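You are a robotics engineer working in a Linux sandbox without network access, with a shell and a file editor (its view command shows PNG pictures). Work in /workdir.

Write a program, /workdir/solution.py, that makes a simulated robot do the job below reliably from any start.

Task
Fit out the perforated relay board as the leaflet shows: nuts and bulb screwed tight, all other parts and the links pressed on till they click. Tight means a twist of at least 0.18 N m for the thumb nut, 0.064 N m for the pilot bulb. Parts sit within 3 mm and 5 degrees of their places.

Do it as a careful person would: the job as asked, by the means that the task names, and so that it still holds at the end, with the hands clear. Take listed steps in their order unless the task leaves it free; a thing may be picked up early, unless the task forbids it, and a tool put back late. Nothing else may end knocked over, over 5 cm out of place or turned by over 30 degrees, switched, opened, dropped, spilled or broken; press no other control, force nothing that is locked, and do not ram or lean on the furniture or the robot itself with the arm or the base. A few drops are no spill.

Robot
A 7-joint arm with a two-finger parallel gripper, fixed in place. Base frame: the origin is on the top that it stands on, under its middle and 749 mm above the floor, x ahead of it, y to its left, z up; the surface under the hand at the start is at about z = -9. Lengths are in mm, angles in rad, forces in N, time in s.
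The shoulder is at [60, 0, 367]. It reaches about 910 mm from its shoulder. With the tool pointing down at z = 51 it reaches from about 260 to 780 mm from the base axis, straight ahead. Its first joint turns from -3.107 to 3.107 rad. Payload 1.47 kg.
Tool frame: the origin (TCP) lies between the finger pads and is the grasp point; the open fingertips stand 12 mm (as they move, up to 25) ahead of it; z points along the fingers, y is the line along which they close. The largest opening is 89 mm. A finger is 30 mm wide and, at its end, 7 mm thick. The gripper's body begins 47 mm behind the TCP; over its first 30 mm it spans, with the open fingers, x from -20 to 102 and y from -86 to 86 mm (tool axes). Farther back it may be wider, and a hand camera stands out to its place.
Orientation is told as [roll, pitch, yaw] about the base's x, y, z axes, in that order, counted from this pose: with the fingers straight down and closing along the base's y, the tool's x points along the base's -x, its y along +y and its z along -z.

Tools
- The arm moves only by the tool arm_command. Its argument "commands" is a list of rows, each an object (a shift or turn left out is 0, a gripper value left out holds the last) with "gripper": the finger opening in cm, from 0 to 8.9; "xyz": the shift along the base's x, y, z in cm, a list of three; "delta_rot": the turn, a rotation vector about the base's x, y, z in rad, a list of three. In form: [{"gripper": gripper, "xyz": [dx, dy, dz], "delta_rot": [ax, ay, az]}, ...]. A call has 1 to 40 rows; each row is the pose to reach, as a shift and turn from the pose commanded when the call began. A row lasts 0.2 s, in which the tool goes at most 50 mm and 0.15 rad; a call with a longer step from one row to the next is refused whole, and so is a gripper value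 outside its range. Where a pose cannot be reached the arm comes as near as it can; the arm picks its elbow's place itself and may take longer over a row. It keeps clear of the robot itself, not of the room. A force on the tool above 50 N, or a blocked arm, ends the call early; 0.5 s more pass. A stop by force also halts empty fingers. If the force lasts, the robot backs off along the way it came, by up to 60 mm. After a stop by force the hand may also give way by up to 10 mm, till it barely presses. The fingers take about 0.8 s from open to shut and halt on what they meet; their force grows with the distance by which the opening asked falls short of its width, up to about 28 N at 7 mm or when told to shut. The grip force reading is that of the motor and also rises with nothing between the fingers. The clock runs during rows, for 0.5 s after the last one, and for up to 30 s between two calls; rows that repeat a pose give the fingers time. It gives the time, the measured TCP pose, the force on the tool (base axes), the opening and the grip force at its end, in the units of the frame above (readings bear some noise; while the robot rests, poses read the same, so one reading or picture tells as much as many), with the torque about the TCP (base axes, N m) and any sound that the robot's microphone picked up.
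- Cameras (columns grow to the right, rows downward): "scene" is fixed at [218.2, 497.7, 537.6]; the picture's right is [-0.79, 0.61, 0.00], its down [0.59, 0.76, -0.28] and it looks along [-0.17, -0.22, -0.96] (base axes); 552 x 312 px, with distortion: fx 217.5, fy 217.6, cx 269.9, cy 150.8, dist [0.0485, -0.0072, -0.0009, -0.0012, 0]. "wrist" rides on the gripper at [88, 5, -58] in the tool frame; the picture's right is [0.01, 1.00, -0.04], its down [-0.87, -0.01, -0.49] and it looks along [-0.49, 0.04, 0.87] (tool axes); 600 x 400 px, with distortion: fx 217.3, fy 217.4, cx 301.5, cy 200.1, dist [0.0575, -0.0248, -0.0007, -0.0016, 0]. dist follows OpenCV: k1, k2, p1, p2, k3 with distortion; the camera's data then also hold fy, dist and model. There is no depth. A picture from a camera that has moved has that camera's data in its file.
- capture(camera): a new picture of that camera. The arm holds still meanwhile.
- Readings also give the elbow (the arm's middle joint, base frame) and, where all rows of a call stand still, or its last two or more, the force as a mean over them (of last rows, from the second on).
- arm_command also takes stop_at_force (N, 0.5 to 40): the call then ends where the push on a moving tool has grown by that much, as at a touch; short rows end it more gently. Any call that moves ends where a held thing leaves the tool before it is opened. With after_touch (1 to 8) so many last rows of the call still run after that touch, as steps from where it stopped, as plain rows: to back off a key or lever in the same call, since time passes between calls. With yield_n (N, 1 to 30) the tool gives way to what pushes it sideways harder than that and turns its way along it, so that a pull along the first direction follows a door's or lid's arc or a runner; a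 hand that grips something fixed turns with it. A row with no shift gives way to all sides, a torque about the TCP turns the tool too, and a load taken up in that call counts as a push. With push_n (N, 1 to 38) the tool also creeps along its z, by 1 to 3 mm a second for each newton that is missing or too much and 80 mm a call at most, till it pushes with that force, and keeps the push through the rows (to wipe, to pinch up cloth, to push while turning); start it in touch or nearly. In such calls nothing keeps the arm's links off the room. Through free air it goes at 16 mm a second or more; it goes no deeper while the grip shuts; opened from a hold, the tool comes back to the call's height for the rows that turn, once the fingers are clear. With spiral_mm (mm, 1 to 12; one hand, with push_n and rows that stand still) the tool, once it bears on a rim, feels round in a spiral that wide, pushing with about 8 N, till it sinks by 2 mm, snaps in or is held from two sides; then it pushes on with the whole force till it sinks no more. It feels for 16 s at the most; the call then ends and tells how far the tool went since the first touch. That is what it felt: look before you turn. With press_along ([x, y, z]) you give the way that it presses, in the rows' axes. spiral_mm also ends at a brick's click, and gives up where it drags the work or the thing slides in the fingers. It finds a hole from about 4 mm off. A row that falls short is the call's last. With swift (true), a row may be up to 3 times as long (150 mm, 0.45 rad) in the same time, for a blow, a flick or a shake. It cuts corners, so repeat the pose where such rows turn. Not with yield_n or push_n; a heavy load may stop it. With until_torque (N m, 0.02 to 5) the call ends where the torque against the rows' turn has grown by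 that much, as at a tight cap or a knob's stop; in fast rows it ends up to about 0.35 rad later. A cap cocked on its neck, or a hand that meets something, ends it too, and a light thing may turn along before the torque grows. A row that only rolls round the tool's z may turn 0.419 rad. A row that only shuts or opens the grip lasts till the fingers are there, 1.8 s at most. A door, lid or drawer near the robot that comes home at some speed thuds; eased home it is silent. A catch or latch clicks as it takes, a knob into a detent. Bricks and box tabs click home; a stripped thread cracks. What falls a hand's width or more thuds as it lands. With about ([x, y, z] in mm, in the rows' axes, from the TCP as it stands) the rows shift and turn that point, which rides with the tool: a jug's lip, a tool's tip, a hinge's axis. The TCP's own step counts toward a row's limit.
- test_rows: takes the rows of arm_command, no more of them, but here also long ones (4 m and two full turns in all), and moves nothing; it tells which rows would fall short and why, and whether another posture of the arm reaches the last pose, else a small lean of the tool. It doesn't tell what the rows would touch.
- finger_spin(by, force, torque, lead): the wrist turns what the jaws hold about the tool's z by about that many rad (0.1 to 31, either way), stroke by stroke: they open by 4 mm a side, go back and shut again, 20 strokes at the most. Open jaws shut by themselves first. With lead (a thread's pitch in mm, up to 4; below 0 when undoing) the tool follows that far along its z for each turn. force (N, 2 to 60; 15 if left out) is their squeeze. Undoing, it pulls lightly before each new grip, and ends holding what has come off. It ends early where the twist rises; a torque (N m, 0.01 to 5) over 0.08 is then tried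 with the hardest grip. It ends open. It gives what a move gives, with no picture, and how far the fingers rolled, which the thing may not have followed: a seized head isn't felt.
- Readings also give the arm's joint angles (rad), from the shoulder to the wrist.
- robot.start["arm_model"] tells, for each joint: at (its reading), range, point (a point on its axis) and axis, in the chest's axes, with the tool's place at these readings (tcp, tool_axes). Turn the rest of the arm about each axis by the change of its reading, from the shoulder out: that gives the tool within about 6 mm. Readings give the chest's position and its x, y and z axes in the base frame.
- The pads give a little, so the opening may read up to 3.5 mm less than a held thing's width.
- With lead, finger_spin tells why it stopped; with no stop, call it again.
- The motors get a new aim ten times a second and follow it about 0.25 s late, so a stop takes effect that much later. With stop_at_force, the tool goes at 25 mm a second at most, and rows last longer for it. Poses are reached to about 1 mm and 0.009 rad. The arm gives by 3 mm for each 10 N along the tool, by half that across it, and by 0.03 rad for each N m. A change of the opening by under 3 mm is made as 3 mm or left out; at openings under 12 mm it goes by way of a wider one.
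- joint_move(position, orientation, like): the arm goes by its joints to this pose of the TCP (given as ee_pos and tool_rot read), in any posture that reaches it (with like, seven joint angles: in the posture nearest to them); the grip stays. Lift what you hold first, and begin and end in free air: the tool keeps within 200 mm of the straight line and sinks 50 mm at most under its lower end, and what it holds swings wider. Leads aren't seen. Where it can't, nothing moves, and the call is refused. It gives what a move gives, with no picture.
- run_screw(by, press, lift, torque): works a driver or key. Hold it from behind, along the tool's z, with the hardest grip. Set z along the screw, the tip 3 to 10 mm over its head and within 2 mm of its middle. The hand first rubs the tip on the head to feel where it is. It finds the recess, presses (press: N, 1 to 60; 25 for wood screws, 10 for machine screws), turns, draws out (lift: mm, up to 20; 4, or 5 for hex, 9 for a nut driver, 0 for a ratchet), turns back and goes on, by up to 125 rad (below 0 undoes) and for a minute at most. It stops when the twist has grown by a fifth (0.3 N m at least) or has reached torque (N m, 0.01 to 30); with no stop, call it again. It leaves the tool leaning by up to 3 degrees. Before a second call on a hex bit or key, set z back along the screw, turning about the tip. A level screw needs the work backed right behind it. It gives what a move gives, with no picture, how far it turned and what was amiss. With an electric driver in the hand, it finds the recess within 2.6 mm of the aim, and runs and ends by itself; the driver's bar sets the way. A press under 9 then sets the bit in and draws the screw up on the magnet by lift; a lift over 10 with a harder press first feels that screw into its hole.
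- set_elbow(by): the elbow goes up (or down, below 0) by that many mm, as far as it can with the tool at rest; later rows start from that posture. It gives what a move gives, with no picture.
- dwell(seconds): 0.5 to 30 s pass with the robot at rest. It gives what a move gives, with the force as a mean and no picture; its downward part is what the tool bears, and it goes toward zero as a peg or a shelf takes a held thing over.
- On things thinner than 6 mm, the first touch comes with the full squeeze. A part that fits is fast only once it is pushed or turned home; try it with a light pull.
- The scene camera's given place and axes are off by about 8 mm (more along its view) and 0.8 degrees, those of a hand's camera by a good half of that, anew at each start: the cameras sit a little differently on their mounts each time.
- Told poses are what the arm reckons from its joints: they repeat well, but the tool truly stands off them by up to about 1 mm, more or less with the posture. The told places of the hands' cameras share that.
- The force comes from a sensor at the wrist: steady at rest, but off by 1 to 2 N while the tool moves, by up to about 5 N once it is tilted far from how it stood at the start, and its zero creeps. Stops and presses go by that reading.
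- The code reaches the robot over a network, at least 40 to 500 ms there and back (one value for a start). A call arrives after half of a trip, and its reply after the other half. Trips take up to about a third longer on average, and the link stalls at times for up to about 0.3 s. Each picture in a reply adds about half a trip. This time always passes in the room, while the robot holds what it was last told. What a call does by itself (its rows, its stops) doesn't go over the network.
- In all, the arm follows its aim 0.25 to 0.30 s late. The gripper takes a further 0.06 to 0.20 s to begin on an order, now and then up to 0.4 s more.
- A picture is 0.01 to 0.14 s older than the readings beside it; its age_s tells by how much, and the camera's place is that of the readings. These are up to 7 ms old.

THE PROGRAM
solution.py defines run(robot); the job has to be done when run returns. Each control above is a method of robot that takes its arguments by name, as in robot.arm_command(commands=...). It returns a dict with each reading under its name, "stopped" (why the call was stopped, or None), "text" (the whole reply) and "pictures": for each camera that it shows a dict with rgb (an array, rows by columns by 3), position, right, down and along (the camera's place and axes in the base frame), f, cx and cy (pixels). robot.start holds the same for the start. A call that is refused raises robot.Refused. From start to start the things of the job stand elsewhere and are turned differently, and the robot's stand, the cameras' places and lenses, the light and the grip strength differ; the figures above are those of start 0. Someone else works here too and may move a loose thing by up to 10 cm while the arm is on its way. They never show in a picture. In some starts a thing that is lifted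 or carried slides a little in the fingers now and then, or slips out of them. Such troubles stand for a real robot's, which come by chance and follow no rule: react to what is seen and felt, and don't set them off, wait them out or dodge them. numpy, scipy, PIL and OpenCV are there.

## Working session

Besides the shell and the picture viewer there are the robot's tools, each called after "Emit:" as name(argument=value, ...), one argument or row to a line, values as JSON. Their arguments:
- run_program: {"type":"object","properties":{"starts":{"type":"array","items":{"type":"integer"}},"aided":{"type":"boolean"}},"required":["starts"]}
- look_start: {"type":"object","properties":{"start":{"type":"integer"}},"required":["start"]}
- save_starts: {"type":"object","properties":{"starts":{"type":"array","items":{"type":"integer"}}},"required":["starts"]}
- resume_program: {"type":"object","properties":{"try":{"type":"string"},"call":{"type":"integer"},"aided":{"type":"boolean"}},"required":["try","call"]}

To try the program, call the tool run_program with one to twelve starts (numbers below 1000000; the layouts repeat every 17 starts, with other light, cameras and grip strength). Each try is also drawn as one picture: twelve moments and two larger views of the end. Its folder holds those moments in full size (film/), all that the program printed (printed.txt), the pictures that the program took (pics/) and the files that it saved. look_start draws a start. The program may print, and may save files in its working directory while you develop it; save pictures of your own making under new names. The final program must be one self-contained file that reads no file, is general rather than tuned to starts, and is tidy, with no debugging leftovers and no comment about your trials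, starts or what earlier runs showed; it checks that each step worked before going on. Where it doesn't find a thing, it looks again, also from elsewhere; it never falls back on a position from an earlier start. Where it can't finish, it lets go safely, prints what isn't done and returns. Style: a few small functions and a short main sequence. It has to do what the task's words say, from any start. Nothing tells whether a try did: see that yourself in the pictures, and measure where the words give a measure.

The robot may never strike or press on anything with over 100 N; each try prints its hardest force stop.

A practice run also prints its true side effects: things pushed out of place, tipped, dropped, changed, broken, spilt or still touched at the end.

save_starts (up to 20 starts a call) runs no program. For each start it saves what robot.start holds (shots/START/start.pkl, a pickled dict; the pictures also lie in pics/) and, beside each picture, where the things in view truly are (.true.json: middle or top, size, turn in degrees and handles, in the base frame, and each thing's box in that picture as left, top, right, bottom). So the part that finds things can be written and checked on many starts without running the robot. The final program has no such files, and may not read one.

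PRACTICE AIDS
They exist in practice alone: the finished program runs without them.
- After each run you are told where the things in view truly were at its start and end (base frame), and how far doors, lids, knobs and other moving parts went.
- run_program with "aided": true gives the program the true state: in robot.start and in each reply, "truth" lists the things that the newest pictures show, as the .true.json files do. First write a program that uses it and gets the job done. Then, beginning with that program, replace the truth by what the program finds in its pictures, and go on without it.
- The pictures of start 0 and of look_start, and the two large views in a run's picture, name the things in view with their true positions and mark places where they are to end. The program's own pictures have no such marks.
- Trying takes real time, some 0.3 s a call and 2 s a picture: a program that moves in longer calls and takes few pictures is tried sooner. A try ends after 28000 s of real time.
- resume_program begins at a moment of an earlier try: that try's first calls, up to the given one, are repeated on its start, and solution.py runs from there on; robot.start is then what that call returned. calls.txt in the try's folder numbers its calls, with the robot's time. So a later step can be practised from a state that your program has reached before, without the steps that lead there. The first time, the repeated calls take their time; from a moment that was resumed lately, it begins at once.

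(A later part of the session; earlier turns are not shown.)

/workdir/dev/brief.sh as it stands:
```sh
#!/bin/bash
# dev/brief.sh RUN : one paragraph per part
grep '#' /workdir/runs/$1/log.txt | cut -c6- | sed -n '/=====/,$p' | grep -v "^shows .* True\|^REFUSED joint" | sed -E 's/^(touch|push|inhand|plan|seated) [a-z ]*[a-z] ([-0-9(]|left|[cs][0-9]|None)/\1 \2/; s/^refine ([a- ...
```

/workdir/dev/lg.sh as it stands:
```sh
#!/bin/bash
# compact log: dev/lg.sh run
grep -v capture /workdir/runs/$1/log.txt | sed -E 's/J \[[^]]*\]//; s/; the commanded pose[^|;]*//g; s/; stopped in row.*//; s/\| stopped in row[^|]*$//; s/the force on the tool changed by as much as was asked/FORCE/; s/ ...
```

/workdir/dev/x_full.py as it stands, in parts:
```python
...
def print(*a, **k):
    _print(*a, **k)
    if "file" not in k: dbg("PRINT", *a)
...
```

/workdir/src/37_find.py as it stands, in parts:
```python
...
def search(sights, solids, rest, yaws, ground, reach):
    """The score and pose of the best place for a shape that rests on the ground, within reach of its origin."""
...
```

View /workdir/tmp/a.png

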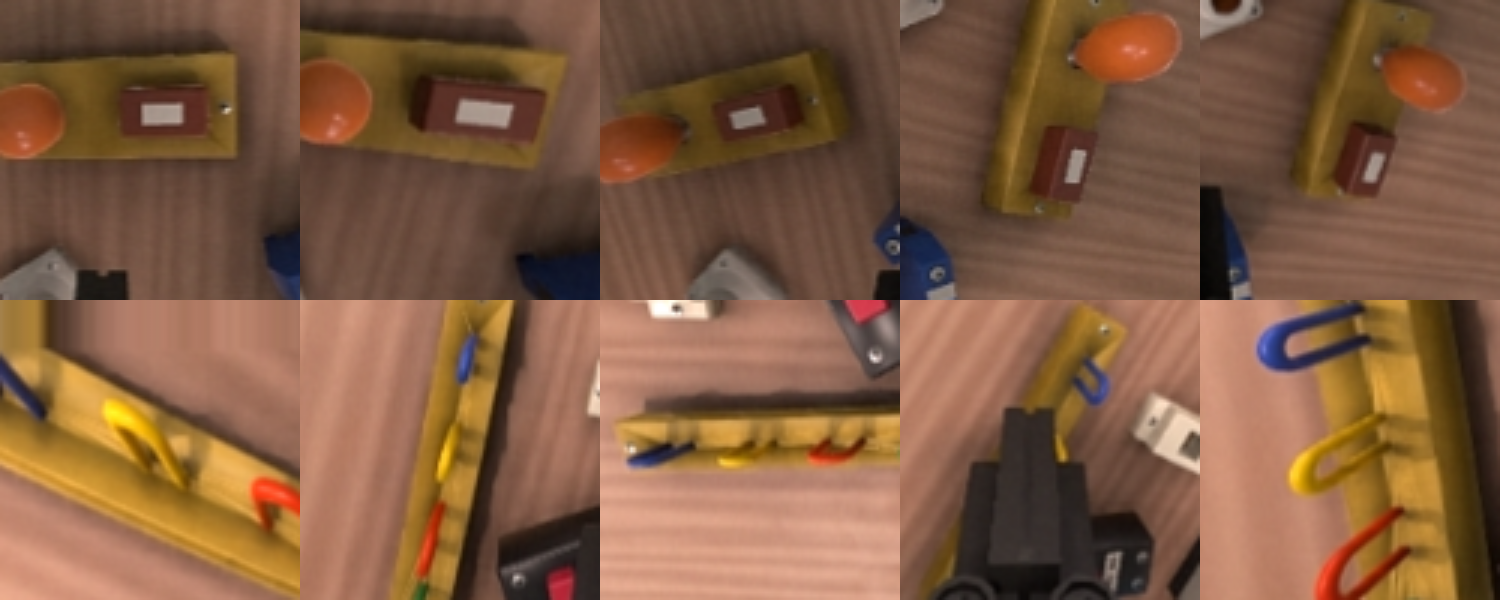

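```bash
cd /workdir && bash dev/brief.sh 017_start45 | cut -c1-900; cat runs/017_start45/printed.txt | head
```

```text
rail call 63;R rail s0.78 q0.60 d2.1 terr (-0.2 -0.0 -0.9 -0.5 0.0);plan c0.1 w35 lean 3 0 o0 s7.0;inhand (-0.2 0.5 0.9 -0.3 3.0);t 0.8 (-0.1 0.2);seated s0.78 q0.50 d0.7 terr (-0.6 0.2 0.2 -0.5 0.0) (0.2 0.2 -0.7 2.1 -0.0 -0.0) true (-0.4 0.1 -0.5 -0.6 0.0);
nut call 100;R nut s1.02 q0.82 d1.4 terr (-0.7 -0.5 0.1 0.0 0.0);plan c0.0 w25 lean 0 0 o0 s7.0;inhand (-0.6 -0.1 -0.4 0.0 0.0);t 5.9 (0.0 0.8);seated s1.02 q0.67 d0.4 terr (-0.0 -0.6 0.7 0.0 0.0) (-0.1 0.3 -0.2 -0.8 0.8 -0.0) true (-0.1 -0.2 0.6 0.0 0.0);
right nut call 142;R right nut s1.03 q0.72 d0.6 terr (-0.3 -0.6 -0.3 0.0 0.0);plan c0.0 w25 lean 0 0 o0 s7.0;inhand (0.0 -0.2 -0.8 0.0 0.0);t 5.6 (-0.0 -0.3);seated s1.03 q0.72 d0.8 terr (0.0 -0.6 0.4 0.0 0.0) (0.3 0.7 -0.2 4.4 -0.7 0.0) true (0.2 -0.6 0.2 0.0 0.0);
grey relay call 182;R grey relay s0.55 q0.48 d1.6 terr (-0.1 0.3 -0.4 0.2 0.0);plan c0.0 w45 lean 0 2 o0 s7.0;inhand (-0.3 -0.1 0.5 0.1 2.0);t 8.1 (0.6 0.5);p14 5.3 (0.6 1.2);p24 3.5 (0.1 0.9);p36 -2.9 (-0.3 2.0) snap;seated s0.55 q0.48 d2.5 terr (-0.7 -0.0 -0.6 -0.4 3.0) (0.7 1.4 2.0 -1.3 -2.8 -0.1) true (-2.1 2.2 1.2 -0.5 3.0);PRINT grey relay: not seen in place;
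blue relay call 219;R blue relay s0.61 q0.48 d1.6 terr (0.7 0.1 -1.3 -0.2 0.0);plan c0.0 w45 lean 0 2 o0 s7.0;inhand (-1.0 -0.3 1.5 0.5 2.0);t 7.6 (1.0 0.5);p14 5.0 (0.3 1.4);p24 1.2 (-0.0 2.4) snap;seated s0.61 q0.51 d1.7 terr (-0.2 -0.2 -1.1 0.3 1.0) (0.8 0.1 1.4 -2.0 -1.3 0.2) true (-0.3 1.3 0.1 0.5 1.0);
grey block call 256;R grey block s0.80 q0.65 d1.6 terr (-0.3 0.0 -0.8 0.1 0.0);plan c0.0 w48 lean 0 2 o0 s7.0;inhand (-0.7 0.3 1.4 0.2 2.0);t 3.1 (0.1 -0.1);p14 1.3 (0.1 0.9) snap;seated s0.80 q0.71 d1.8 terr (0.2 -0.5 -1.1 1.5 0.0) (0.1 -0.5 1.7 -2.0 -0.0 -1.0) true (0.3 -0.3 0.6 0.5 0.0);
blue block call 289;R blue block s0.82 q0.80 d1.0 terr (-0.1 0.1 -0.4 0.3 0.0);plan c0.0 w48 lean 0 2 o0 s7.0;inhand (-0.1 0.7 0.9 -0.2 2.0);t 2.5 (-0.0 -0.0);p14 2.2 (0.3 -0.1);p24 0.5 (0.1 0.3) snap;seated s0.82 q0.74 d1.9 terr (-0.3 -0.4 -0.9 0.6 0.0) (1.2 -0.2 1.5 -1.4 -1.8 -0.1) true (0.3 -0.1 0.6 0.5 0.0);
green block call 324;R green block s0.88 q0.75 d0.8 terr (0.1 -0.2 -0.5 -0.3 0.0);plan c1.4 w48 lean 12 12 o5 s4.5;inhand (-0.7 1.0 0.3 -0.5 2.0);t 2.7 (0.6 -0.5);p14 0.5 (0.6 0.8) snap;seated s0.88 q0.66 d1.7 terr (0.1 0.1 -1.0 1.0 0.0) (0.3 -0.6 1.5 -1.8 -0.6 -0.5) true (0.2 0.1 0.6 0.5 0.0);
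red cover call 359;R red cover s1.02 q0.81 d1.2 terr (-0.2 -0.6 -0.3 0.0 0.0);plan c0.6 w16 lean 0 3 o0 s7.0;inhand (0.1 0.6 0.2 0.0 3.0);t 0.7 (0.4 0.7);p14 -0.9 (2.2 3.2) snap;seated s1.02 q0.60 d1.8 terr (0.3 -0.4 -0.0 0.0 2.0) (1.2 1.1 -0.7 -1.3 1.9 -0.0) true (1.8 0.9 -0.6 0.0 2.0);
white cover call 394;R white cover s0.94 q0.89 d1.1 terr (-0.0 -0.1 -0.2 0.0 0.0);plan c0.6 w16 lean 0 1 o0 s7.0;inhand (-0.2 -0.5 0.7 0.0 1.0);t 3.6 (1.3 0.5);p10 0.3 (1.9 1.5);p14 0.1 (1.7 1.2);p24 -0.2 (1.4 1.6);p36 -1.4 (0.7 1.8) snap;seated s0.94 q0.79 d3.2 terr (-0.1 -0.7 -1.0 0.0 3.0) (-3.0 -1.1 0.7 -1.7 2.2 -0.0) true (-2.8 -1.6 -0.4 0.0 3.0);
blue link call 432;R blue link s0.83 q0.69 d2.2 terr (-0.7 -0.0 -1.1 -0.7 0.0);plan c1.3 w15 lean 12 12 o4 s7.0;inhand (1.0 -0.5 0.7 -0.2 3.0);t 8.8 (-0.8 0.4);p10 -1.0 (3.2 -1.5) snap;seated s0.83 q0.55 d3.7 terr (-0.0 0.3 -2.1 0.6 0.0) (3.6 -0.9 -0.6 -0.6 -0.7 -1.1) true (3.3 -0.4 -2.5 -0.4 0.0);PRINT blue link: not seen in place;
yellow link call 466;R yellow link s0.89 q0.55 d1.7 terr (0.3 0.2 -0.8 -0.6 0.0);plan c1.5 w15 lean 13 12 o5 s4.5;inhand (-0.0 -0.5 0.8 -0.1 1.0);t 1.1 (-0.2 0.1);p14 -1.6 (1.4 0.7) snap;seated s0.89 q0.61 d2.1 terr (-0.1 -0.6 -0.2 -0.6 0.0) (0.3 0.8 -1.9 1.2 1.0 0.9) true (0.6 -0.2 -2.1 0.3 0.0);
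red link call 501;R red link s0.92 q0.73 d1.5 terr (0.3 0.1 -0.7 -0.8 0.0);plan c3.2 w20 lean 11 13 o13 s4.5;inhand (1.3 -0.4 0.3 -0.2 3.0);t 0.1 (0.9 0.3);p14 -1.4 (1.2 0.3) snap;seated s0.92 q0.67 d2.1 terr (0.2 -0.1 -1.2 1.2 0.0) (1.6 -0.9 -1.1 -1.2 0.5 -1.6) true (2.0 -0.7 -2.2 -0.4 0.0);
green link call 536;R green link s0.90 q0.79 d2.7 terr (0.1 -0.0 -0.6 -0.2 0.0);plan c2.8 w20 lean 12 12 o13 s7.0;inhand (0.4 -0.1 0.7 0.4 2.0);t 6.5 (0.4 0.5);p10 -1.9 (0.2 -0.5) snap;seated s0.90 q0.65 d1.1 terr (0.7 -0.9 -2.2 1.4 0.0) (-0.6 0.8 -0.5 0.7 0.1 -1.1) true (0.1 -0.3 -2.7 0.3 0.0);
fuse base call 569;R fuse base s0.67 q0.79 d0.4 terr (0.1 0.1 -0.6 -0.7 0.0);plan c0.9 w25 lean 0 0 o0 s7.0;inhand (-0.5 0.2 -0.1 0.1 0.0);t 4.7 (-0.1 0.8);p14 0.2 (-0.7 0.3) snap;seated s0.67 q0.64 d1.2 terr (-0.1 0.3 -1.2 0.2 0.0) (-0.0 0.3 1.2 -0.4 -0.6 0.3) true (-0.2 0.6 0.0 0.4 0.0);
breaker call 606;R breaker s0.89 q0.72 d1.1 terr (-0.4 -0.8 -0.3 0.3 0.0);plan c0.2 w33 lean 6 6 o1 s7.0;inhand (-0.7 0.2 0.0 -0.7 0.0);t 1.4 (-0.2 0.4);p14 0.2 (-0.2 0.9) snap;seated s0.89 q0.67 d0.8 terr (-0.2 -0.7 -0.8 -0.7 0.0) (0.1 0.2 0.8 -0.5 -0.9 0.1) true (-0.4 -0.3 -0.0 -0.6 0.0);
switch call 640;R switch s0.95 q0.79 d1.5 terr (0.4 -0.5 -1.3 -0.5 0.0);plan c0.2 w35 lean 6 6 o2 s7.0;inhand (0.4 -0.0 0.3 0.4 0.0);t 2.1 (-0.1 -0.1);p14 1.7 (-0.2 -0.2);p24 0.5 (-0.5 -0.6) snap;seated s0.95 q0.68 d1.7 terr (-0.3 -0.6 -0.1 -0.4 0.0) (-0.3 0.2 1.6 0.2 -0.2 -0.1) true (-0.6 -0.4 1.5 -0.6 0.0);
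lampholder call 676;R lampholder s0.91 q0.81 d1.0 terr (0.1 -0.2 -0.6 -0.5 0.0);plan c0.0 w46 lean 0 0 o0 s7.0;inhand (0.1 0.4 0.9 0.5 0.0);t 7.6 (1.0 0.7);p10 6.9 (2.9 2.9);p14 6.9 (4.2 1.7);p24 6.7 (4.3 1.7);p36 -1.7 (4.1 1.2);inhand (3.6 0.5 -8.1 0.4 16.0);t -0.9 (0.1 1.1);p14 -1.8 (3.5 1.4);p24 -1.9 (3.8 1.5);p36 -2.0 (3.9 1.6);inhand (3.5 0.6 -8.3 -0.3 17.0);t -1.1 (0.9 0.4);p14 -1.7 (2.9 0.6);p24 -1.8 (3.3 0.6);p36 -1.8 (3.3 0.7);PRINT lampholder: it does not go on;t -17.9 (-502.0 72.7);R lampholder s0.92 q0.80 d0.5 terr (0.5 -0.2 -1.0 -0.6 0.0);plan c0.0 w46 lean 0 0 o0 s7.0;inhand (0.3 0.4 0.8 -0.5 0.0);t 8.1 (-0.6 0.6);p10 7.3 (0.7 3.8);p14 7.3 (1.4 3.0);p24 6.9 (1.7 3.0);p36 0.8 (2.2 3.5);inhand (2.3 0.2 -6.0 -0.4 9.0);t 0.7 (1.2 -0.1);p14 -0.0 (3.2 1.1);p24 -0.6 (4.1 1.0);p36 -2.1 (4.6 1.2);inhand (2.2 0.3 -7.7 -0.3 12.0);t -1.2 (0.5 0.3);p14 -1.6 (3.2 1.4);p24 -1.7 (3.6 1.3);
bulb call 821;R bulb s0.93 q0.46 d3.5 terr (-0.8 -0.7 -0.3 0.0 0.0);plan c0.9 w28 lean 14 12 o3 s4.5;inhand -;t 15.1 (0.8 1.4);p10 5.3 (-2.1 0.7) pop;seated s0.93 q0.60 d1.3 terr (-0.5 0.1 -1.8 0.0 0.0) (0.3 -0.9 0.8 -1.0 -0.7 -0.0) true (-0.6 -0.3 -1.0 0.0 0.0);
fuse carrier call 859;R fuse carrier s0.79 q0.84 d1.3 terr (0.1 -0.2 -0.9 -0.2 0.0);plan c0.8 w36 lean 8 7 o6 s7.0;inhand (-0.9 0.6 0.2 -0.6 2.0);t 7.1 (0.8 0.4);p14 3.7 (0.7 0.4);p24 -1.5 (-0.0 -0.4) snap;seated s0.79 q0.71 d0.8 terr - (0.0 0.2 -0.8 1.2 0.7 -0.0) true -;
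grey relay: not seen in place
blue link: not seen in place
lampholder: it does not go on
lampholder: it does not go on
```

View /workdir/runs/017_start45/film.png

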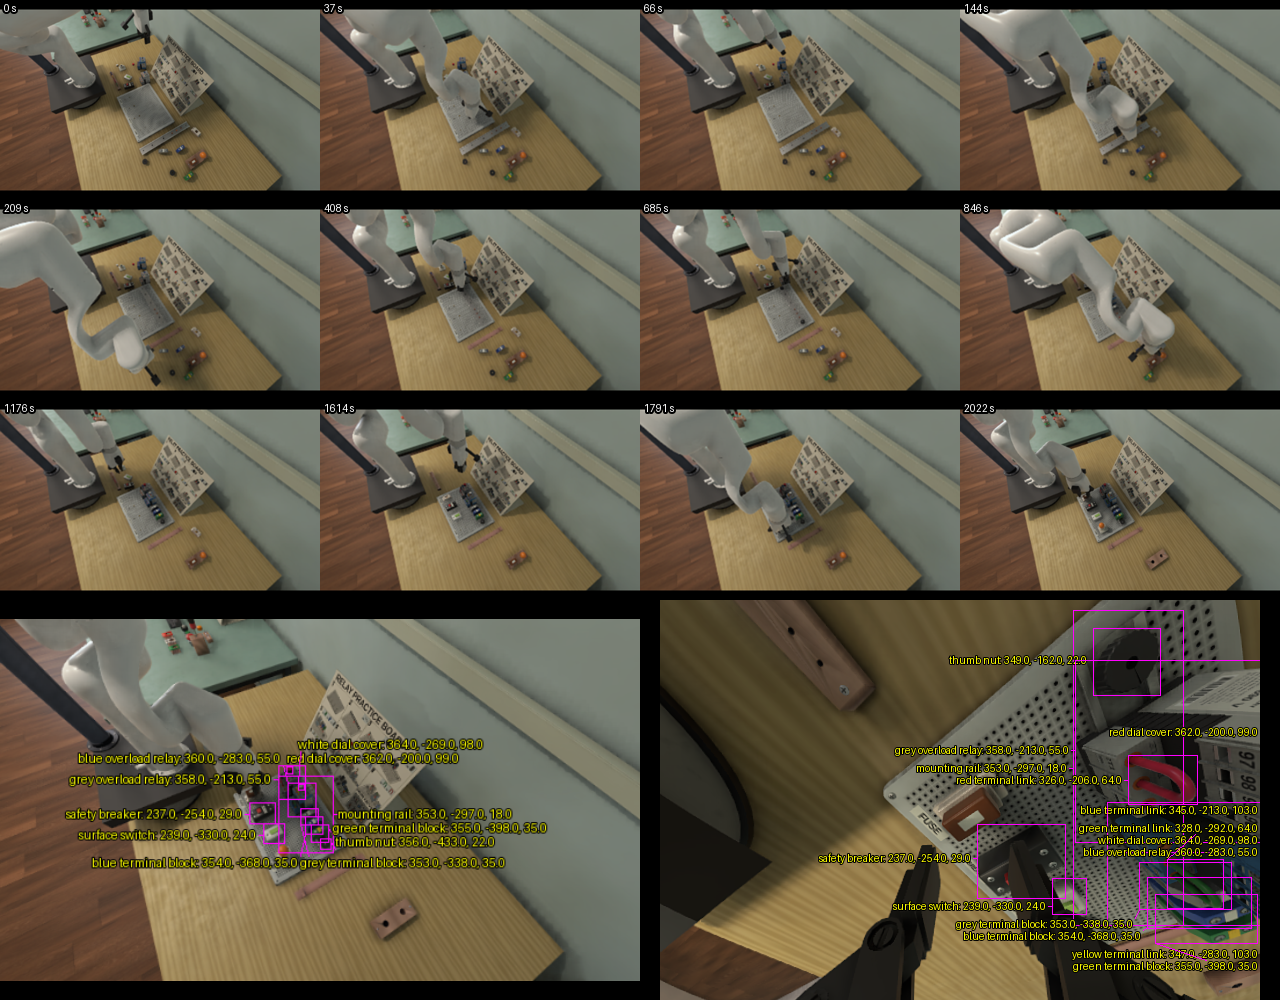

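```bash
cd /workdir && for s in 34 41 45 46; do echo == $s; bash dev/lg.sh 017_start$s | grep -E "=====|pop|thud|crack" | grep -B1 -E "pop|thud|crack" | grep -v '^--' | grep -v "# push\|# touch" | cut -c1-260; done
```

```text
== 34
 # ===== fuse base call 574
602 1279.5 n5 [-0.1 -0.2 31.3] [ 0. -0. 0.] -> [100.0 307.0 67.4] [0.0 -0.002 -2.595] F [-0.7 -0.9 0.4] [0.16 -0.1 0.0] g 31.2 0.1 | | heard: pop
 # ===== bulb call 718
740 1523.9 n8 [0. 0. 0.] [ 0. 0. -0.] push_n=10 press_along=[ 0 0 -1] spiral_mm=3.5 -> [229.7 111.1 81.1] [-0.059 -0.028 -2.586] F [-3.2 -2.0 10.5] [-0.02 -0.09 0.01] g 28.3 27.3 | row 8: SANK| ; went: [3.4, -1.1, -1.2] ; heard: pop 
== 41
 # ===== blue block call 304
332 877.6 n7 [-2.4 1.7 42.3] [-0. 0. 0.] -> [244.4 -272.4 87.4] [-0.058 -0.009 0.892] F [0.4 -0.5 -0.1] [0.08 0.08 0.01] g 52.5 0.1 | | heard: pop
 # ===== red cover call 375
405 1009.9 n1 [0. 0. 0.] [-0. 0. -0.] g2.11 -> [367.1 -160.3 120.2] [-0.009 0.043 2.199] F [0.6 -0.4 0.2] [0.08 0.12 0.0] g 20.7 0.0 | | ; heard: pop
 # ===== bulb call 1155
1184 2406.0 finger_ by=25 torque=0.1 lead=2.0 -> [138.6 -241.6 81.3] [0.0 -0.004 0.181] F [0.6 0.2 3.3] [0.16 0.06 0.02] g 27.8 27.8 | it has come off its thread and is still held | heard: pop ; stops so far: 4, the hardest at 91 N ; fingers rolled: 11.118 ; s
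== 45
 # ===== switch call 640
669 1505.2 n6 [-3.6 -0. 34.1] [-0. -0. 0.] -> [231.9 -325.8 69.3] [-0.01 0.103 -3.117] F [-0.8 0.2 -0.2] [-0.04 -0.1 0.01] g 39.1 0.0 | | heard: pop
 # ===== bulb call 821
844 1881.2 n8 [0. 0. 0.] [-0. 0. 0.] push_n=10 press_along=[ 0 0 -1] spiral_mm=3.5 -> [239.2 -406.7 85.8] [0.023 0.229 2.574] F [-4.1 -4.4 7.8] [-0.37 0.11 -0.03] g 27.6 27.8 | | ; went: [0.1, 2.4, 0.2] ; heard: pop
== 46
 # ===== white cover call 402
427 1017.2 n1 [0. 0. 0.] [-0. 0. -0.] g2.07 -> [383.2 -98.8 118.8] [0.024 -0.017 2.358] F [0.2 0.3 4.7] [-0.15 0.04 -0.05] g 20.3 0.1 | | ; heard: pop
 # ===== bulb call 931
1055 2473.5 joint_m position=[379.99 81.96 162.2 ] orientation=[ 0. -0. -1.05] like=[ 0.25 -0.13 0. 2.74 0. 0.53 -1.84] -> [379.5 81.9 162.1] [0.002 -0.003 -1.051] F [0.6 0.4 -1.6] [-0.13 0.07 -0.05] g 25.9 27.6 | | heard: pop ; stops so far: 2, the hardest at
```

```bash
cd /workdir && bash dev/lg.sh 017_start45 | sed -n '/===== bulb/,/===== fuse carrier/p' | tail -32 | cut -c1-420; bash dev/lg.sh 017_start45 | grep finger_ | cut -c1-420
```

```text
 # plan bulb c0.9 w28 lean 14 12 o3 s4.5
830 1844.4 joint_m position=[ 432.84 -664.3 113.29] orientation=[-0.01 0.25 2.06] like=[-1.06 1.17 0. 0.92 0. 0.81 0.02] -> [433.3 -664.5 113.7] [-0.01 0.25 2.061] F [-0.9 0.5 -0.4] [-0.1 -0.12 0.03] g 50.8 0.1 | | 
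831 1845.4 n2 [-0.5 0.2 -0.4] [-0. -0. -0.] g3.73 -> [431.8 -664.7 113.3] [-0.012 0.251 2.061] F [-0.9 0.4 -0.4] [-0.07 -0.12 0.03] g 37.5 0.1 | | 
 # shows bulb True q0.51 d0.3 (-0.8 -0.7 -0.3 0.0 0.0)
833 1847.1 n3 [ 3.3 -4.5 -21.3] [-0. 0. -0.] -> [435.9 -668.7 91.9] [-0.01 0.251 2.061] F [-0.9 0.5 -0.2] [-0.09 -0.12 0.03] g 37.5 0.0 | | 
834 1850.7 n15 [ 4.8 -8.3 -37.2] [ 0. -0. -0.] stop_at_force=5 -> [440.6 -677.0 54.4] [-0.01 0.25 2.061] F [-1.0 0.4 -0.3] [-0.08 -0.13 0.03] g 37.5 0.1 | | 
835 1851.9 n1 [0. 0. 0.] [-0. -0. 0.] g0.0 -> [440.7 -677.1 54.7] [-0.012 0.251 2.061] F [-0.9 0.5 0.1] [-0.09 -0.15 0.03] g 27.9 28.1 | | 
836 1853.1 n3 [ 0. 0. 20.] [ 0. -0. 0.] -> [440.5 -676.8 73.8] [-0.01 0.25 2.061] F [-1.0 0.5 -0.6] [-0.08 -0.14 0.03] g 27.9 28.3 | | 
837 1854.2 n2 [-3.2 5.3 24.2] [-0. -0. 0.] -> [437.7 -671.3 98.6] [-0.01 0.25 2.061] F [-0.8 0.4 -0.5] [-0.06 -0.11 0.04] g 27.9 28.1 | | 
838 1855.3 n1 [ 0. 0. 15.] [-0. -0. -0.] -> [437.5 -671.9 113.8] [-0.01 0.251 2.061] F [-0.9 0.4 -0.1] [-0.07 -0.12 0.02] g 27.9 27.9 | | 
839 1857.0 joint_m position=[ 358.64 -583.9 125.89] orientation=[-0.08 0.25 2.35] like=[-1.21 0.75 0.1 1.63 0.17 0.55 -0.5 ] -> [359.4 -584.1 126.5] [-0.073 0.251 2.351] F [-0.8 0.4 -0.5] [-0.08 -0.11 0.01] g 27.9 27.7 | | 
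840 1858.8 joint_m position=[ 238.54 -408.87 118.55] orientation=[0.01 0.22 2.65] like=[-1.36 0.27 0.19 2.47 0.34 0.24 -1.01] -> [237.9 -408.5 119.0] [0.009 0.215 2.654] F [-0.8 0.4 -0.6] [-0.07 -0.13 0.02] g 27.9 27.9 | | 
 # inhand bulb -
842 1860.5 n5 [ 0.6 -0.4 -10.4] [ 0. -0. -0.] -> [239.5 -409.7 108.3] [0.009 0.215 2.654] F [-0.8 0.4 -0.3] [-0.06 -0.11 0.01] g 27.9 27.7 | | 
843 1863.3 n22 [ 0. 0. -32.1] [-0. -0. 0.] stop_at_force=4 -> [240.0 -409.6 95.6] [0.007 0.215 2.653] F [-0.3 0.8 -0.4] [-0.04 -0.16 0.02] g 27.9 27.7 | row 11: FORCE
 # touch bulb left 15.1 off (0.8 1.4)
844 1881.2 n8 [0. 0. 0.] [-0. 0. 0.] push_n=10 press_along=[ 0 0 -1] spiral_mm=3.5 -> [239.2 -406.7 85.8] [0.023 0.229 2.574] F [-4.1 -4.4 7.8] [-0.37 0.11 -0.03] g 27.6 27.8 | | ; went: [0.1, 2.4, 0.2] ; heard: pop
 # push bulb 10 left 5.3 off (-2.1 0.7) pop
845 1882.2 n2 [0. 0. 2.2] [-0. 0. 0.] -> [239.6 -406.4 86.0] [0.03 0.227 2.59] F [-4.0 -6.0 3.4] [-0.43 0.08 -0.03] g 27.6 27.9 | | 
846 1883.8 n1 [0. 0. 0.] [ 0. 0. -0.] g3.33 -> [239.5 -405.9 86.1] [0.028 0.227 2.588] F [-0.9 0.6 -0.3] [-0.09 -0.13 0.02] g 33.2 0.1 | | 
847 1885.8 n7 [-8. 6.5 44.3] [ 0. 0. -0.] -> [233.7 -393.0 125.9] [0.005 0.22 2.597] F [-0.9 0.5 -0.4] [-0.08 -0.13 0.01] g 33.2 0.0 | | 
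848 1886.6 n1 [ 0. 0. 15.] [-0. 0. 0.] -> [233.3 -392.6 140.3] [0.005 0.22 2.596] F [-0.8 0.6 -0.5] [-0.1 -0.13 0.02] g 33.2 0.0 | | 
849 1888.5 joint_m position=[ 241.39 -410.82 140.9 ] orientation=[0. 0. 1.99] like=[-1.16 0.26 -0. 2.32 -0. 0.56 -0. ] -> [241.5 -411.4 141.4] [0.0 0.002 1.988] F [-0.8 0.7 -0.4] [-0.11 -0.1 0.01] g 33.2 0.1 | | 
850 1889.5 n2 [ -0.1 0.6 -10.1] [ 0. 0. -0.] g4.03 -> [241.7 -410.3 130.7] [0.0 0.0 1.988] F [-0.8 0.7 -0.3] [-0.1 -0.1 0.02] g 40.0 0.1 | | 
851 1892.9 n14 [ -0.2 -0.3 -44.7] [-0. 0. -0.] stop_at_force=5 -> [241.3 -410.6 86.4] [0.0 0.0 1.988] F [-1.0 0.6 -0.4] [-0.09 -0.14 0.02] g 40.0 0.1 | | 
852 1951.9 finger_ by=25 torque=0.1 lead=2.0 -> [241.6 -410.6 82.4] [0.0 -0.006 1.637] F [-1.0 0.8 -0.2] [-0.11 -0.14 0.01] g 40.0 0.1 | the twist at the wrist rose to the torque asked for | ; fingers rolled: 13.84 ; strokes: 7 ; stopped: the twist at the wrist rose to the torque asked for
853 1953.9 n7 [ 0. 0. 50.] [-0. -0. -0.] -> [241.5 -410.6 132.2] [0.0 -0.004 1.637] F [-0.8 0.6 -0.3] [-0.09 -0.11 0.0] g 40.0 0.0 | | 
854 1956.5 joint_m position=[ 256.13 -408.04 131.11] orientation=[-0. 0. 0.19] like=[-1.12 0.29 -0. 2.31 -0. 0.54 1.83] -> [256.1 -408.1 131.2] [-0.002 0.0 0.189] F [-0.6 0.8 -0.6] [-0.11 -0.08 0.02] g 40.0 0.1 | | 
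856 1959.7 joint_m position=[ 223.21 -369.65 131.11] orientation=[0. 0. 1.99] like=[-1.16 0.17 -0. 2.49 -0. 0.48 -0. ] -> [223.2 -369.8 131.5] [-0.004 0.0 1.985] F [-0.8 0.7 -0.3] [-0.09 -0.1 0.01] g 40.0 0.1 | | 
858 1962.8 joint_m position=[ 229.4 -419.84 131.11] orientation=[-0. 0. -2.5] like=[-1.19 0.29 0. 2.31 -0. 0.54 -1.83] -> [229.9 -420.6 131.8] [-0.003 0.002 -2.497] F [-0.8 0.8 -0.4] [-0.11 -0.11 0.01] g 40.0 0.0 | | 
 # seated bulb s0.93 q0.60 d1.3 terr (-0.5 0.1 -1.8 0.0 0.0) off (0.3 -0.9 0.8 -1.0 -0.7 -0.0) true (-0.6 -0.3 -1.0 0.0 0.0)
 # ===== fuse carrier call 859
131 292.9 finger_ by=25 torque=0.27 lead=0.7 -> [349.8 -162.2 50.0] [0.012 0.009 -1.044] F [-0.3 -0.1 -0.1] [0.0 -0.04 0.0] g 37.5 0.0 | | ; fingers rolled: 19.373 ; strokes: 7
132 353.4 finger_ by=25 torque=0.27 lead=0.7 -> [349.6 -161.5 47.8] [0.002 0.0 -1.052] F [-0.3 -0.2 -0.2] [0.0 -0.03 0.0] g 37.5 0.2 | | ; fingers rolled: 15.708 ; strokes: 6
133 408.4 finger_ by=25 torque=0.27 lead=0.7 -> [349.7 -161.8 46.5] [-0.005 0.0 2.55] F [-0.2 -0.1 -0.1] [0.0 -0.03 0.0] g 37.5 0.0 | the twist at the wrist rose to the torque asked for | ; fingers rolled: 9.896 ; strokes: 6 ; stopped: the twist at the wrist rose to the torque asked for
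173 531.3 finger_ by=25 torque=0.27 lead=0.7 -> [356.3 -432.0 49.7] [0.0 0.0 -1.155] F [-0.3 -0.1 0.0] [0.0 -0.05 0.0] g 38.1 0.0 | | ; fingers rolled: 19.024 ; strokes: 7
174 591.3 finger_ by=25 torque=0.27 lead=0.7 -> [356.1 -432.3 48.2] [0.012 0.0 -1.168] F [-0.5 -0.1 -0.1] [0.01 -0.08 0.01] g 38.1 0.1 | | ; fingers rolled: 15.708 ; strokes: 6
175 647.3 finger_ by=25 torque=0.27 lead=0.7 -> [356.3 -432.8 46.9] [-0.012 -0.016 1.854] F [-0.4 -0.4 -0.4] [0.05 -0.06 0.0] g 37.5 0.1 | the twist at the wrist rose to the torque asked for | ; fingers rolled: 10.524 ; strokes: 6 ; stopped: the twist at the wrist rose to the torque asked for
852 1951.9 finger_ by=25 torque=0.1 lead=2.0 -> [241.6 -410.6 82.4] [0.0 -0.006 1.637] F [-1.0 0.8 -0.2] [-0.11 -0.14 0.01] g 40.0 0.1 | the twist at the wrist rose to the torque asked for | ; fingers rolled: 13.84 ; strokes: 7 ; stopped: the twist at the wrist rose to the torque asked for
```

```bash
cd /workdir && cat runs/01[2-7]*/log.txt | grep -o "the commanded pose[^|;]*" | sed -E 's/[-0-9.]+/N/g' | sort | uniq -c; cat runs/01[2-7]*/log.txt | grep -v '#' | awk -F'|' '{print $2}' | sed -E 's/[-0-9.]+/N/g' | sort | uniq -c | sort -rn | head -20;  cat runs/01[2-7]*/log.txt | grep -v '#' | awk -F'|' '{print $3}' | tr ';' '\n' | sed -E 's/[-0-9.]+/N/g' | sort | uniq -c | sort -rn | head -40 | cut -c1-200
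```

```text
     30 the commanded pose is now the measured one
     30 the commanded pose is now the measured one 
    233 the commanded pose now lies on the row's line, as far along as the tool got
    233 the commanded pose now lies on the row's line, as far along as the tool got 
   4294   
   2015 
    233  stopped in row N: the force on the tool changed by as much as was asked; the commanded pose now lies on the row's line, as far along as the tool got 
     19  stopped in row N: it sank and bears again, or is held from two sides; the commanded pose is now the measured one 
     13  the twist at the wrist rose to the torque asked for 
      8  stopped in row N: the force on the tool passed its limit at N N (the readings are from after the stop); the commanded pose is now the measured one 
      1  the arm has no room for the strokes 
      1  stopped in row N: the held thing left the tool; the commanded pose is now the measured one 
      1  stopped in row N: the arm was blocked (hand on something outside); the commanded pose is now the measured one 
      1  stopped in row N: the arm was blocked (arm near the robot's body); the commanded pose is now the measured one 
      1  it has come off its thread and is still held 
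   2015 
   1885  
   1457  mean force: [N, N, N]
    779  stops so far: N, the hardest at N N
    368  mean force: [N, N, N] 
    233  the commanded pose now lies on the row's line, as far along as the tool got
    233  stopped in row N: the force on the tool changed by as much as was asked
     63  stops so far: N, the hardest at N N 
     54  heard: snap
     43  out of reach, approached as far as the arm can: row N
     41  fingers rolled: N 
     30  the commanded pose is now the measured one
     29  the tool went since the first touch: [N, N, N]
     26  the tool went since the first touch: [N, N, N] 
     26  strokes: N
     26  heard: snap 
     19  stopped in row N: it sank and bears again, or is held from two sides
     15  strokes: N 
     13  stopped: the twist at the wrist rose to the torque asked for
     12  short by N mm and N rad)
      9  out of reach, approached as far as the arm can: row N (row N: the arm would meet the robot's body
      8  stopped in row N: the force on the tool passed its limit at N N (the readings are from after the stop)
      7  heard: pop
      5  heard: pop 
      2  stops so far: N 
      2  out of reach, approached as far as the arm can: row N (row N: joint N, N at its end (N is at the shoulder)
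      2  out of reach, approached as far as the arm can: row N (row N: joint N at its end (N is at the shoulder)
      1  stops so far: N
      1  stopped: the arm has no room for the strokes
      1  stopped: it has come off its thread and is still held
      1  stopped in row N: the held thing left the tool
      1  stopped in row N: the arm was blocked (hand on something outside)
      1  stopped in row N: the arm was blocked (arm near the robot's body)
      1  short by N mm and N rad) 
      1  heard: snap, thud 
      1  heard: snap, snap
```

```bash
cd /workdir && ls -d runs/013* runs/014*; bash dev/lg.sh 013_start12 | cut -c1-230 | sed -n '1,400p' | grep -n -i "snap" | head; bash dev/lg.sh 013_start12 | cut -c1-200 | sed -n '28,62p'
```

```text
runs/013_start12
runs/014_start12
37:36 585.7 n9 [ 0. 0. -15.] [-0. -0. 0.] stop_at_force=35 -> [369.8 -107.4 83.3] [-0.009 0.004 2.602] F [-4.1 3.5 32.9] [-0.14 0.22 0.17] g 44.5 27.8 | | heard: snap
55:54 616.3 n3 [0. 0. 0.] [-0. 0. 0.] push_n=30 spiral_mm=4 -> [323.5 -173.0 56.6] [0.009 0.029 1.046] F [-0.7 0.4 1.4] [-0.07 -0.08 0.02] g 46.4 27.7 | row 3: SANK| ; went: [0.5, 0.7, -1.2] ; heard: snap 
75:73 647.5 n3 [0. 0. 0.] [ 0. -0. -0.] push_n=30 spiral_mm=4 -> [309.0 -198.7 56.2] [0.017 0.024 1.042] F [-0.6 -1.0 -5.0] [-0.14 -0.21 0.06] g 46.4 27.7 | row 3: SANK| ; went: [0.8, 0.2, -1.5] ; heard: snap 
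118:113 732.2 n9 [ 0. 0. -15.] [ 0. 0. -0.] stop_at_force=35 -> [384.1 -99.0 119.9] [0.003 0.011 2.604] F [-1.8 0.1 1.4] [-0.02 0.08 0.0] g 15.6 28.1 | row 9: FORCE| heard: snap 
156:150 799.2 n3 [0. 0. 0.] [-0. -0. 0.] push_n=30 spiral_mm=4 -> [362.6 -100.5 131.2] [-0.019 -0.005 -2.105] F [-1.8 0.6 1.2] [0.05 0.06 -0.01] g 3.9 26.3 | row 3: SANK| ; went: [2.4, 0.5, -9.9] ; heard: snap 
176:169 835.9 n3 [0. 0. 0.] [ 0. -0. 0.] push_n=30 spiral_mm=4 -> [386.1 -26.8 101.7] [-0.007 0.01 -2.098] F [-0.1 1.0 1.1] [0.0 -0.07 0.02] g 3.9 25.6 | row 3: SANK| ; went: [3.6, -1.2, 0.0] ; heard: snap, thud 
199:190 875.5 n9 [ 0. 0. -15.] [-0. 0. 0.] stop_at_force=35 -> [355.9 -101.5 195.3] [0.036 0.04 -2.091] F [-8.4 3.0 37.4] [0.19 0.31 -0.02] g 3.9 25.4 | | heard: snap ; stops so far: 2, the hardest at 72 N
29 560.0 n4 [-0.3 -0.1 45. ] [-0. -0. -0.] -> [577.6 143.8 138.4] [0.002 -0.002 2.323] F [-0.2 0.2 -1.4] [-0.04 -0.03 -0.02] g 44.5 27.5 | | 
31 563.8 n15 [-213.8 -247. -33.9] [ 0. -0. 0.29] -> [363.5 -102.6 104.6] [-0.001 0.003 2.606] F [-0.1 0.4 -1.3] [-0.07 -0.01 -0.01] g 44.5 27.4 | | 
 # blue overload relay on board [-14.29 52.06 19.47] yaw -0.6 tilt 0
 # goal [ 363.77 -103.22 87.05]
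33 565.9 n9 [ 0.3 -0.6 -21.5] [0. 0. 0.] stop_at_force=4 -> [365.1 -103.6 91.5] [-0.002 0.005 2.613] F [0.1 0.2 0.1] [-0.08 0.04 -0.02] g 44.5 28.1 | row 7: FORCE
 # left 4.4 off [-0.35 1.35]
34 583.1 n3 [0. 0. 0.] [ 0. -0. 0.] push_n=30 spiral_mm=4 -> [367.1 -107.0 89.8] [-0.011 -0.005 2.599] F [-0.8 0.7 9.3] [0.01 0.06 0.07] g 44.5 27.9 | | ; went: [2.0, -3.4, -1.7]
 # left 2.7 off [1.57 4.79]
 # blue overload relay on board [-12.82 57.69 4.02] yaw -0.6 tilt 3
36 585.7 n9 [ 0. 0. -15.] [-0. -0. 0.] stop_at_force=35 -> [369.8 -107.4 83.3] [-0.009 0.004 2.602] F [-4.1 3.5 32.9] [-0.14 0.22 0.17] g 44.5 27.8 | | heard: snap
 # left -3.8 off [0.55 7.32]
37 587.5 n1 [0. 0. 0.] [-0. -0. -0.] g5.25 -> [369.8 -107.3 83.2] [-0.009 0.004 2.604] F [-0.4 0.2 0.1] [-0.04 -0.05 -0.01] g 52.6 0.1 | | 
38 588.9 n4 [ 0. 0. 50.] [ 0. 0. -0.] -> [364.3 -106.8 120.8] [-0.01 -0.005 2.595] F [-0.3 0.3 -0.1] [-0.06 -0.05 -0.01] g 52.6 0.0 | | 
 # blue overload relay on board [-13.86 59.46 -0.1 ] yaw -0.6 tilt 0
 # ===== blue terminal block
40 592.7 n15 [-226.3 -250.2 -37.4] [-0.01 0.01 -1.04] g8.8 -> [138.2 -357.2 83.3] [-0.002 0.0 1.559] F [-0.2 0.2 -0.1] [-0.02 -0.02 -0.01] g 88.1 0.1 | | 
41 594.2 joint_m position=[ 138.2 -357.2 83.3] orientation=[-0. 0. 1.56] like=[-1.36 0.24 0. 2.62 0. 0.27 0.22] -> [138.3 -357.4 83.8] [-0.002 0.001 1.56] F [0.0 0.2 0.0] [-0.03 0.01 -0.01] g 88.1 0.2
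43 595.7 n4 [ -0.3 0.4 -15.4] [ 0. 0. -0.01] g6.06 -> [137.5 -356.7 68.1] [-0.002 0.002 1.55] F [-0.2 0.1 0.2] [-0.02 -0.02 -0.02] g 60.8 0.0 | | 
44 598.0 n8 [ 0.5 -0.3 -28.5] [0. 0. 0.] stop_at_force=8 -> [138.4 -357.3 38.9] [0.002 -0.004 1.557] F [-0.2 0.2 0.0] [-0.03 -0.02 -0.01] g 60.8 0.1 | | 
46 599.6 n1 [-0.4 0.3 0.7] [-0. -0. -0.] g0.0 -> [138.0 -356.5 40.2] [0.002 -0.004 1.557] F [0.0 0.1 0.2] [-0.03 -0.01 -0.01] g 46.4 27.5 | | 
48 601.3 n5 [ 0. -0.5 24.4] [-0. -0. -0.] -> [138.0 -357.4 64.5] [-0.005 0.004 1.548] F [0.0 0.4 -0.4] [-0.06 0.0 -0.02] g 46.4 27.7 | | 
49 602.8 n4 [ 0. 0.4 45.1] [0. 0. 0.01] -> [138.1 -356.8 109.7] [0.0 -0.002 1.557] F [0.0 0.3 -0.4] [-0.04 0.0 -0.01] g 46.4 27.7 | | 
51 606.5 n15 [184.4 183.3 -34.6] [-0. -0. -0.52] -> [322.5 -173.6 74.9] [0.004 0.006 1.037] F [-0.1 0.0 -0.1] [0.0 -0.01 -0.01] g 46.4 27.1 | | 
 # blue terminal block on board [70.65 51.81 18.48] yaw -0.6 tilt 0
 # goal [ 322.46 -173.55 57.63]
53 608.8 n9 [ -0. 0.1 -21.3] [ 0. -0.01 0. ] stop_at_force=4 -> [322.5 -173.8 59.7] [0.0 -0.003 1.037] F [0.3 0.2 -0.5] [-0.06 -0.02 -0.01] g 46.4 27.9 | row 8: FORCE
 # left 2.1 off [0.2 0.17]
54 616.3 n3 [0. 0. 0.] [-0. 0. 0.] push_n=30 spiral_mm=4 -> [323.5 -173.0 56.6] [0.009 0.029 1.046] F [-0.7 0.4 1.4] [-0.07 -0.08 0.02] g 46.4 27.7 | row 3: SANK| ; went: [0.5, 0.7, -1.2] ; heard: sna
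 # left -1.0 off [-1. 0.62]
 # blue terminal block on board [70.14 52.69 -0.06] yaw 0.4 tilt 0
56 618.8 n9 [ 0. 0. -15.] [ 0. -0. 0.] stop_at_force=35 -> [323.8 -172.9 51.0] [0.011 0.038 1.047] F [-7.6 4.3 32.5] [0.02 0.2 -0.03] g 46.4 28.3 | | 
 # left -6.6 off [-1.24 0.82]
57 620.4 n1 [0. 0. 0.] [-0. 0. -0.] g5.44 -> [323.7 -172.9 51.0] [0.011 0.038 1.047] F [-0.1 0.2 -0.1] [-0.03 -0.01 -0.01] g 54.2 0.2 | | 
58 621.8 n4 [ 0. 0. 50.] [-0. 0. -0.] -> [323.9 -172.8 91.2] [0.011 0.038 1.047] F [-0.1 0.3 -0.2] [-0.04 -0.02 -0.01] g 54.2 0.1 | | 
 # blue terminal block on board [70.14 52.69 -0.06] yaw 0.4 tilt 0
```

```bash
cd /workdir && cat > tmp/t20.py <<'EOF'
import re,glob,numpy as np
np.set_printoptions(precision=2,suppress=True)
def v(s): return np.array(s.split(),float)
A=[];B=[];C=[]
for f in glob.glob('runs/017*/log.txt'):
    L=[l for l in open(f) if '#' not in l and 'capture' not in l]
    for a,b,c in zip(L,L[1:],L[2:]):
        if 'joint_m' in a and 'arm_com' in b and 'stop_at' not in b and '|  |' in b and '|  |' in a:
            asked=v(re.search(r'position=\[([^\]]*)',a)[1]); m=v(re.search(r'-> \[([^\]]*)',a)[1])
            d=v(re.search(r' n\d+ \[([^\]]*)',b)[1]); m2=v(re.search(r'-> \[([^\]]*)',b)[1])
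            if abs(m2-m-d).max()<4: A.append(m2-asked-d);B.append(m2-m-d);C.append(m-asked)
for n,X in (('asked',A),('measured',B),('jm',C)): X=np.array(X);print(n,len(X),X.mean(0),X.std(0))
A,B,C=map(np.array,(A,B,C)); print([np.polyfit(C[:,i],A[:,i],1) for i in range(3)])
EOF
python3 tmp/t20.py; grep -h "snap, snap" -B3 -A2 runs/01*/log.txt | cut -c1-260; grep -h "passed its limit" runs/01[3-7]*/log.txt | sed -E 's/J \[[^]]*\]//' | cut -c1-290
```

```text
asked 407 [ 0.04 -0.    0.04] [0.37 0.35 0.34]
measured 407 [0.02 0.02 0.03] [0.49 0.5  0.41]
jm 407 [ 0.02 -0.02  0.  ] [0.4  0.42 0.34]
[array([0.18, 0.03]), array([0.14, 0.  ]), array([0.27, 0.04])]
   # touch fuse carrier left 7.5 off (-0.4 0.3)
1023 1838 2091.6 arm_com n8 [0. 0. 0.] [-0. 0. -0.] g-1 push_n=14 press_along=[ 0 0 -1] yield_n=2 -> [90.4 303.9 62.3] [-0.035 0.231 -2.594] F [-0.9 -2.5 12.6] [0.13 -0.32 0.01] g 20.8 28.1 J [1.2 0.3 0.1 2.7 -1.7 0.2 2.4] |  | mean force: [-1.96, -2.7, 10.26]
   # push fuse carrier 14 left 2.3 off (-0.5 -0.5)
1024 1840 2093.8 arm_com n8 [0. 0. 0.] [-0. -0. 0.] g-1 push_n=24 press_along=[ 0 0 -1] yield_n=2 -> [90.1 303.9 58.5] [-0.019 0.216 -2.59] F [-1.6 -2.2 22.4] [-0.07 -0.27 0.04] g 20.8 28.0 J [1.2 0.3 0.1 2.7 -1.6 0.2 2.4] |  | mean force: [-1.76, -2.65, 21.14
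   # push fuse carrier 24 left -1.5 off (-0.7 -0.8) snap snap
1025 1841 2094.8 arm_com n2 [0. 0. 6.3] [ 0. -0. 0.] g-1 -> [90.4 303.8 58.6] [-0.021 0.211 -2.59] F [-0.4 4.2 -4.5] [0.19 -0.11 0.08] g 20.8 28.1 J [1.2 0.3 0.1 2.7 -1.6 0.2 2.4] |  | 
185 920 854.5 arm_com n14 [ -26.8 -260.2 -13.5] [-0. 0. -0.01] g-1 -> [350.7 -99.5 197.9] [0.028 0.03 -2.093] F [-0.4 0.5 -1.4] [-0.02 -0.01 -0.02] g 3.9 25.4  | stopped in row 12: the force on the tool passed its limit at 72 N (the readings are from after the stop); the commanded pose is 
196 995 885.2 arm_com n4 [-14.6 -10.6 -41.1] [ 0.05 -0.01 0.02] g3.93 -> [510.3 290.0 94.4] [0.073 0.037 2.395] F [2.7 2.4 5.1] [-0.39 0.13 0.08] g 65.9 0.0  | stopped in row 2: the force on the tool passed its limit at 62 N (the readings are from after the stop); the commanded pose is now
588 1390 1351.4 arm_com n8 [0. 0. 0.] [-0. 0. 0.] g-1 push_n=36 press_along=[ 0 0 -1] yield_n=2 -> [319.9 -209.6 120.5] [-0.022 0.091 2.201] F [-1.5 -1.1 1.2] [0.15 0.03 -0.01] g 15.5 28.1  | stopped in row 4: the force on the tool passed its limit at 56 N (the readings are from after the 
684 1611 1517.0 arm_com n8 [0. 0. 0.] [-0. 0. 0.] g-1 push_n=36 press_along=[ 0 0 -1] yield_n=2 -> [316.2 -208.1 119.9] [-0.023 0.1 2.202] F [-1.3 -0.4 2.5] [0.17 0.07 0.02] g 15.9 27.6  | stopped in row 8: the force on the tool passed its limit at 80 N (the readings are from after the sto
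1049 2088 2117.8 arm_com n8 [0. 0. 0.] [ 0. -0. -0.] g-1 push_n=36 press_along=[ 0 0 -1] yield_n=2 -> [138.4 -243.0 35.1] [0.001 0.017 2.463] F [-0.8 0.0 3.0] [0.21 0.09 0.04] g 45.5 27.3  | stopped in row 8: the force on the tool passed its limit at 91 N (the readings are from after the s
1111 2196 2241.3 arm_com n16 [ 0. 0. -24.] [ 0. 0. -0.] g-1 stop_at_force=4 -> [139.4 -241.7 55.6] [0.0 -0.004 2.468] F [0.6 -0.5 0.0] [0.09 0.11 0.01] g 22.9 27.3  | stopped in row 15: the force on the tool passed its limit at 50 N (the readings are from after the stop); the commanded pos
753 1443 1547.4 arm_com n8 [0. 0. 0.] [0. 0. 0.] g-1 push_n=36 press_along=[ 0 0 -1] yield_n=2 -> [206.7 -148.7 36.7] [0.0 -0.006 2.618] F [0.6 0.2 0.2] [-0.07 0.11 -0.03] g 44.5 26.8  | stopped in row 7: the force on the tool passed its limit at 58 N (the readings are from after the stop)
882 1669 1785.7 arm_com n8 [0. 0. 0.] [-0. -0. 0.] g-1 push_n=10 press_along=[ 0 0 -1] spiral_mm=3.5 -> [205.5 -147.3 51.7] [0.0 -0.006 2.615] F [0.3 1.5 -2.1] [-0.19 0.14 -0.06] g 36.8 26.2  | stopped in row 8: the force on the tool passed its limit at 53 N (the readings are from after th
```

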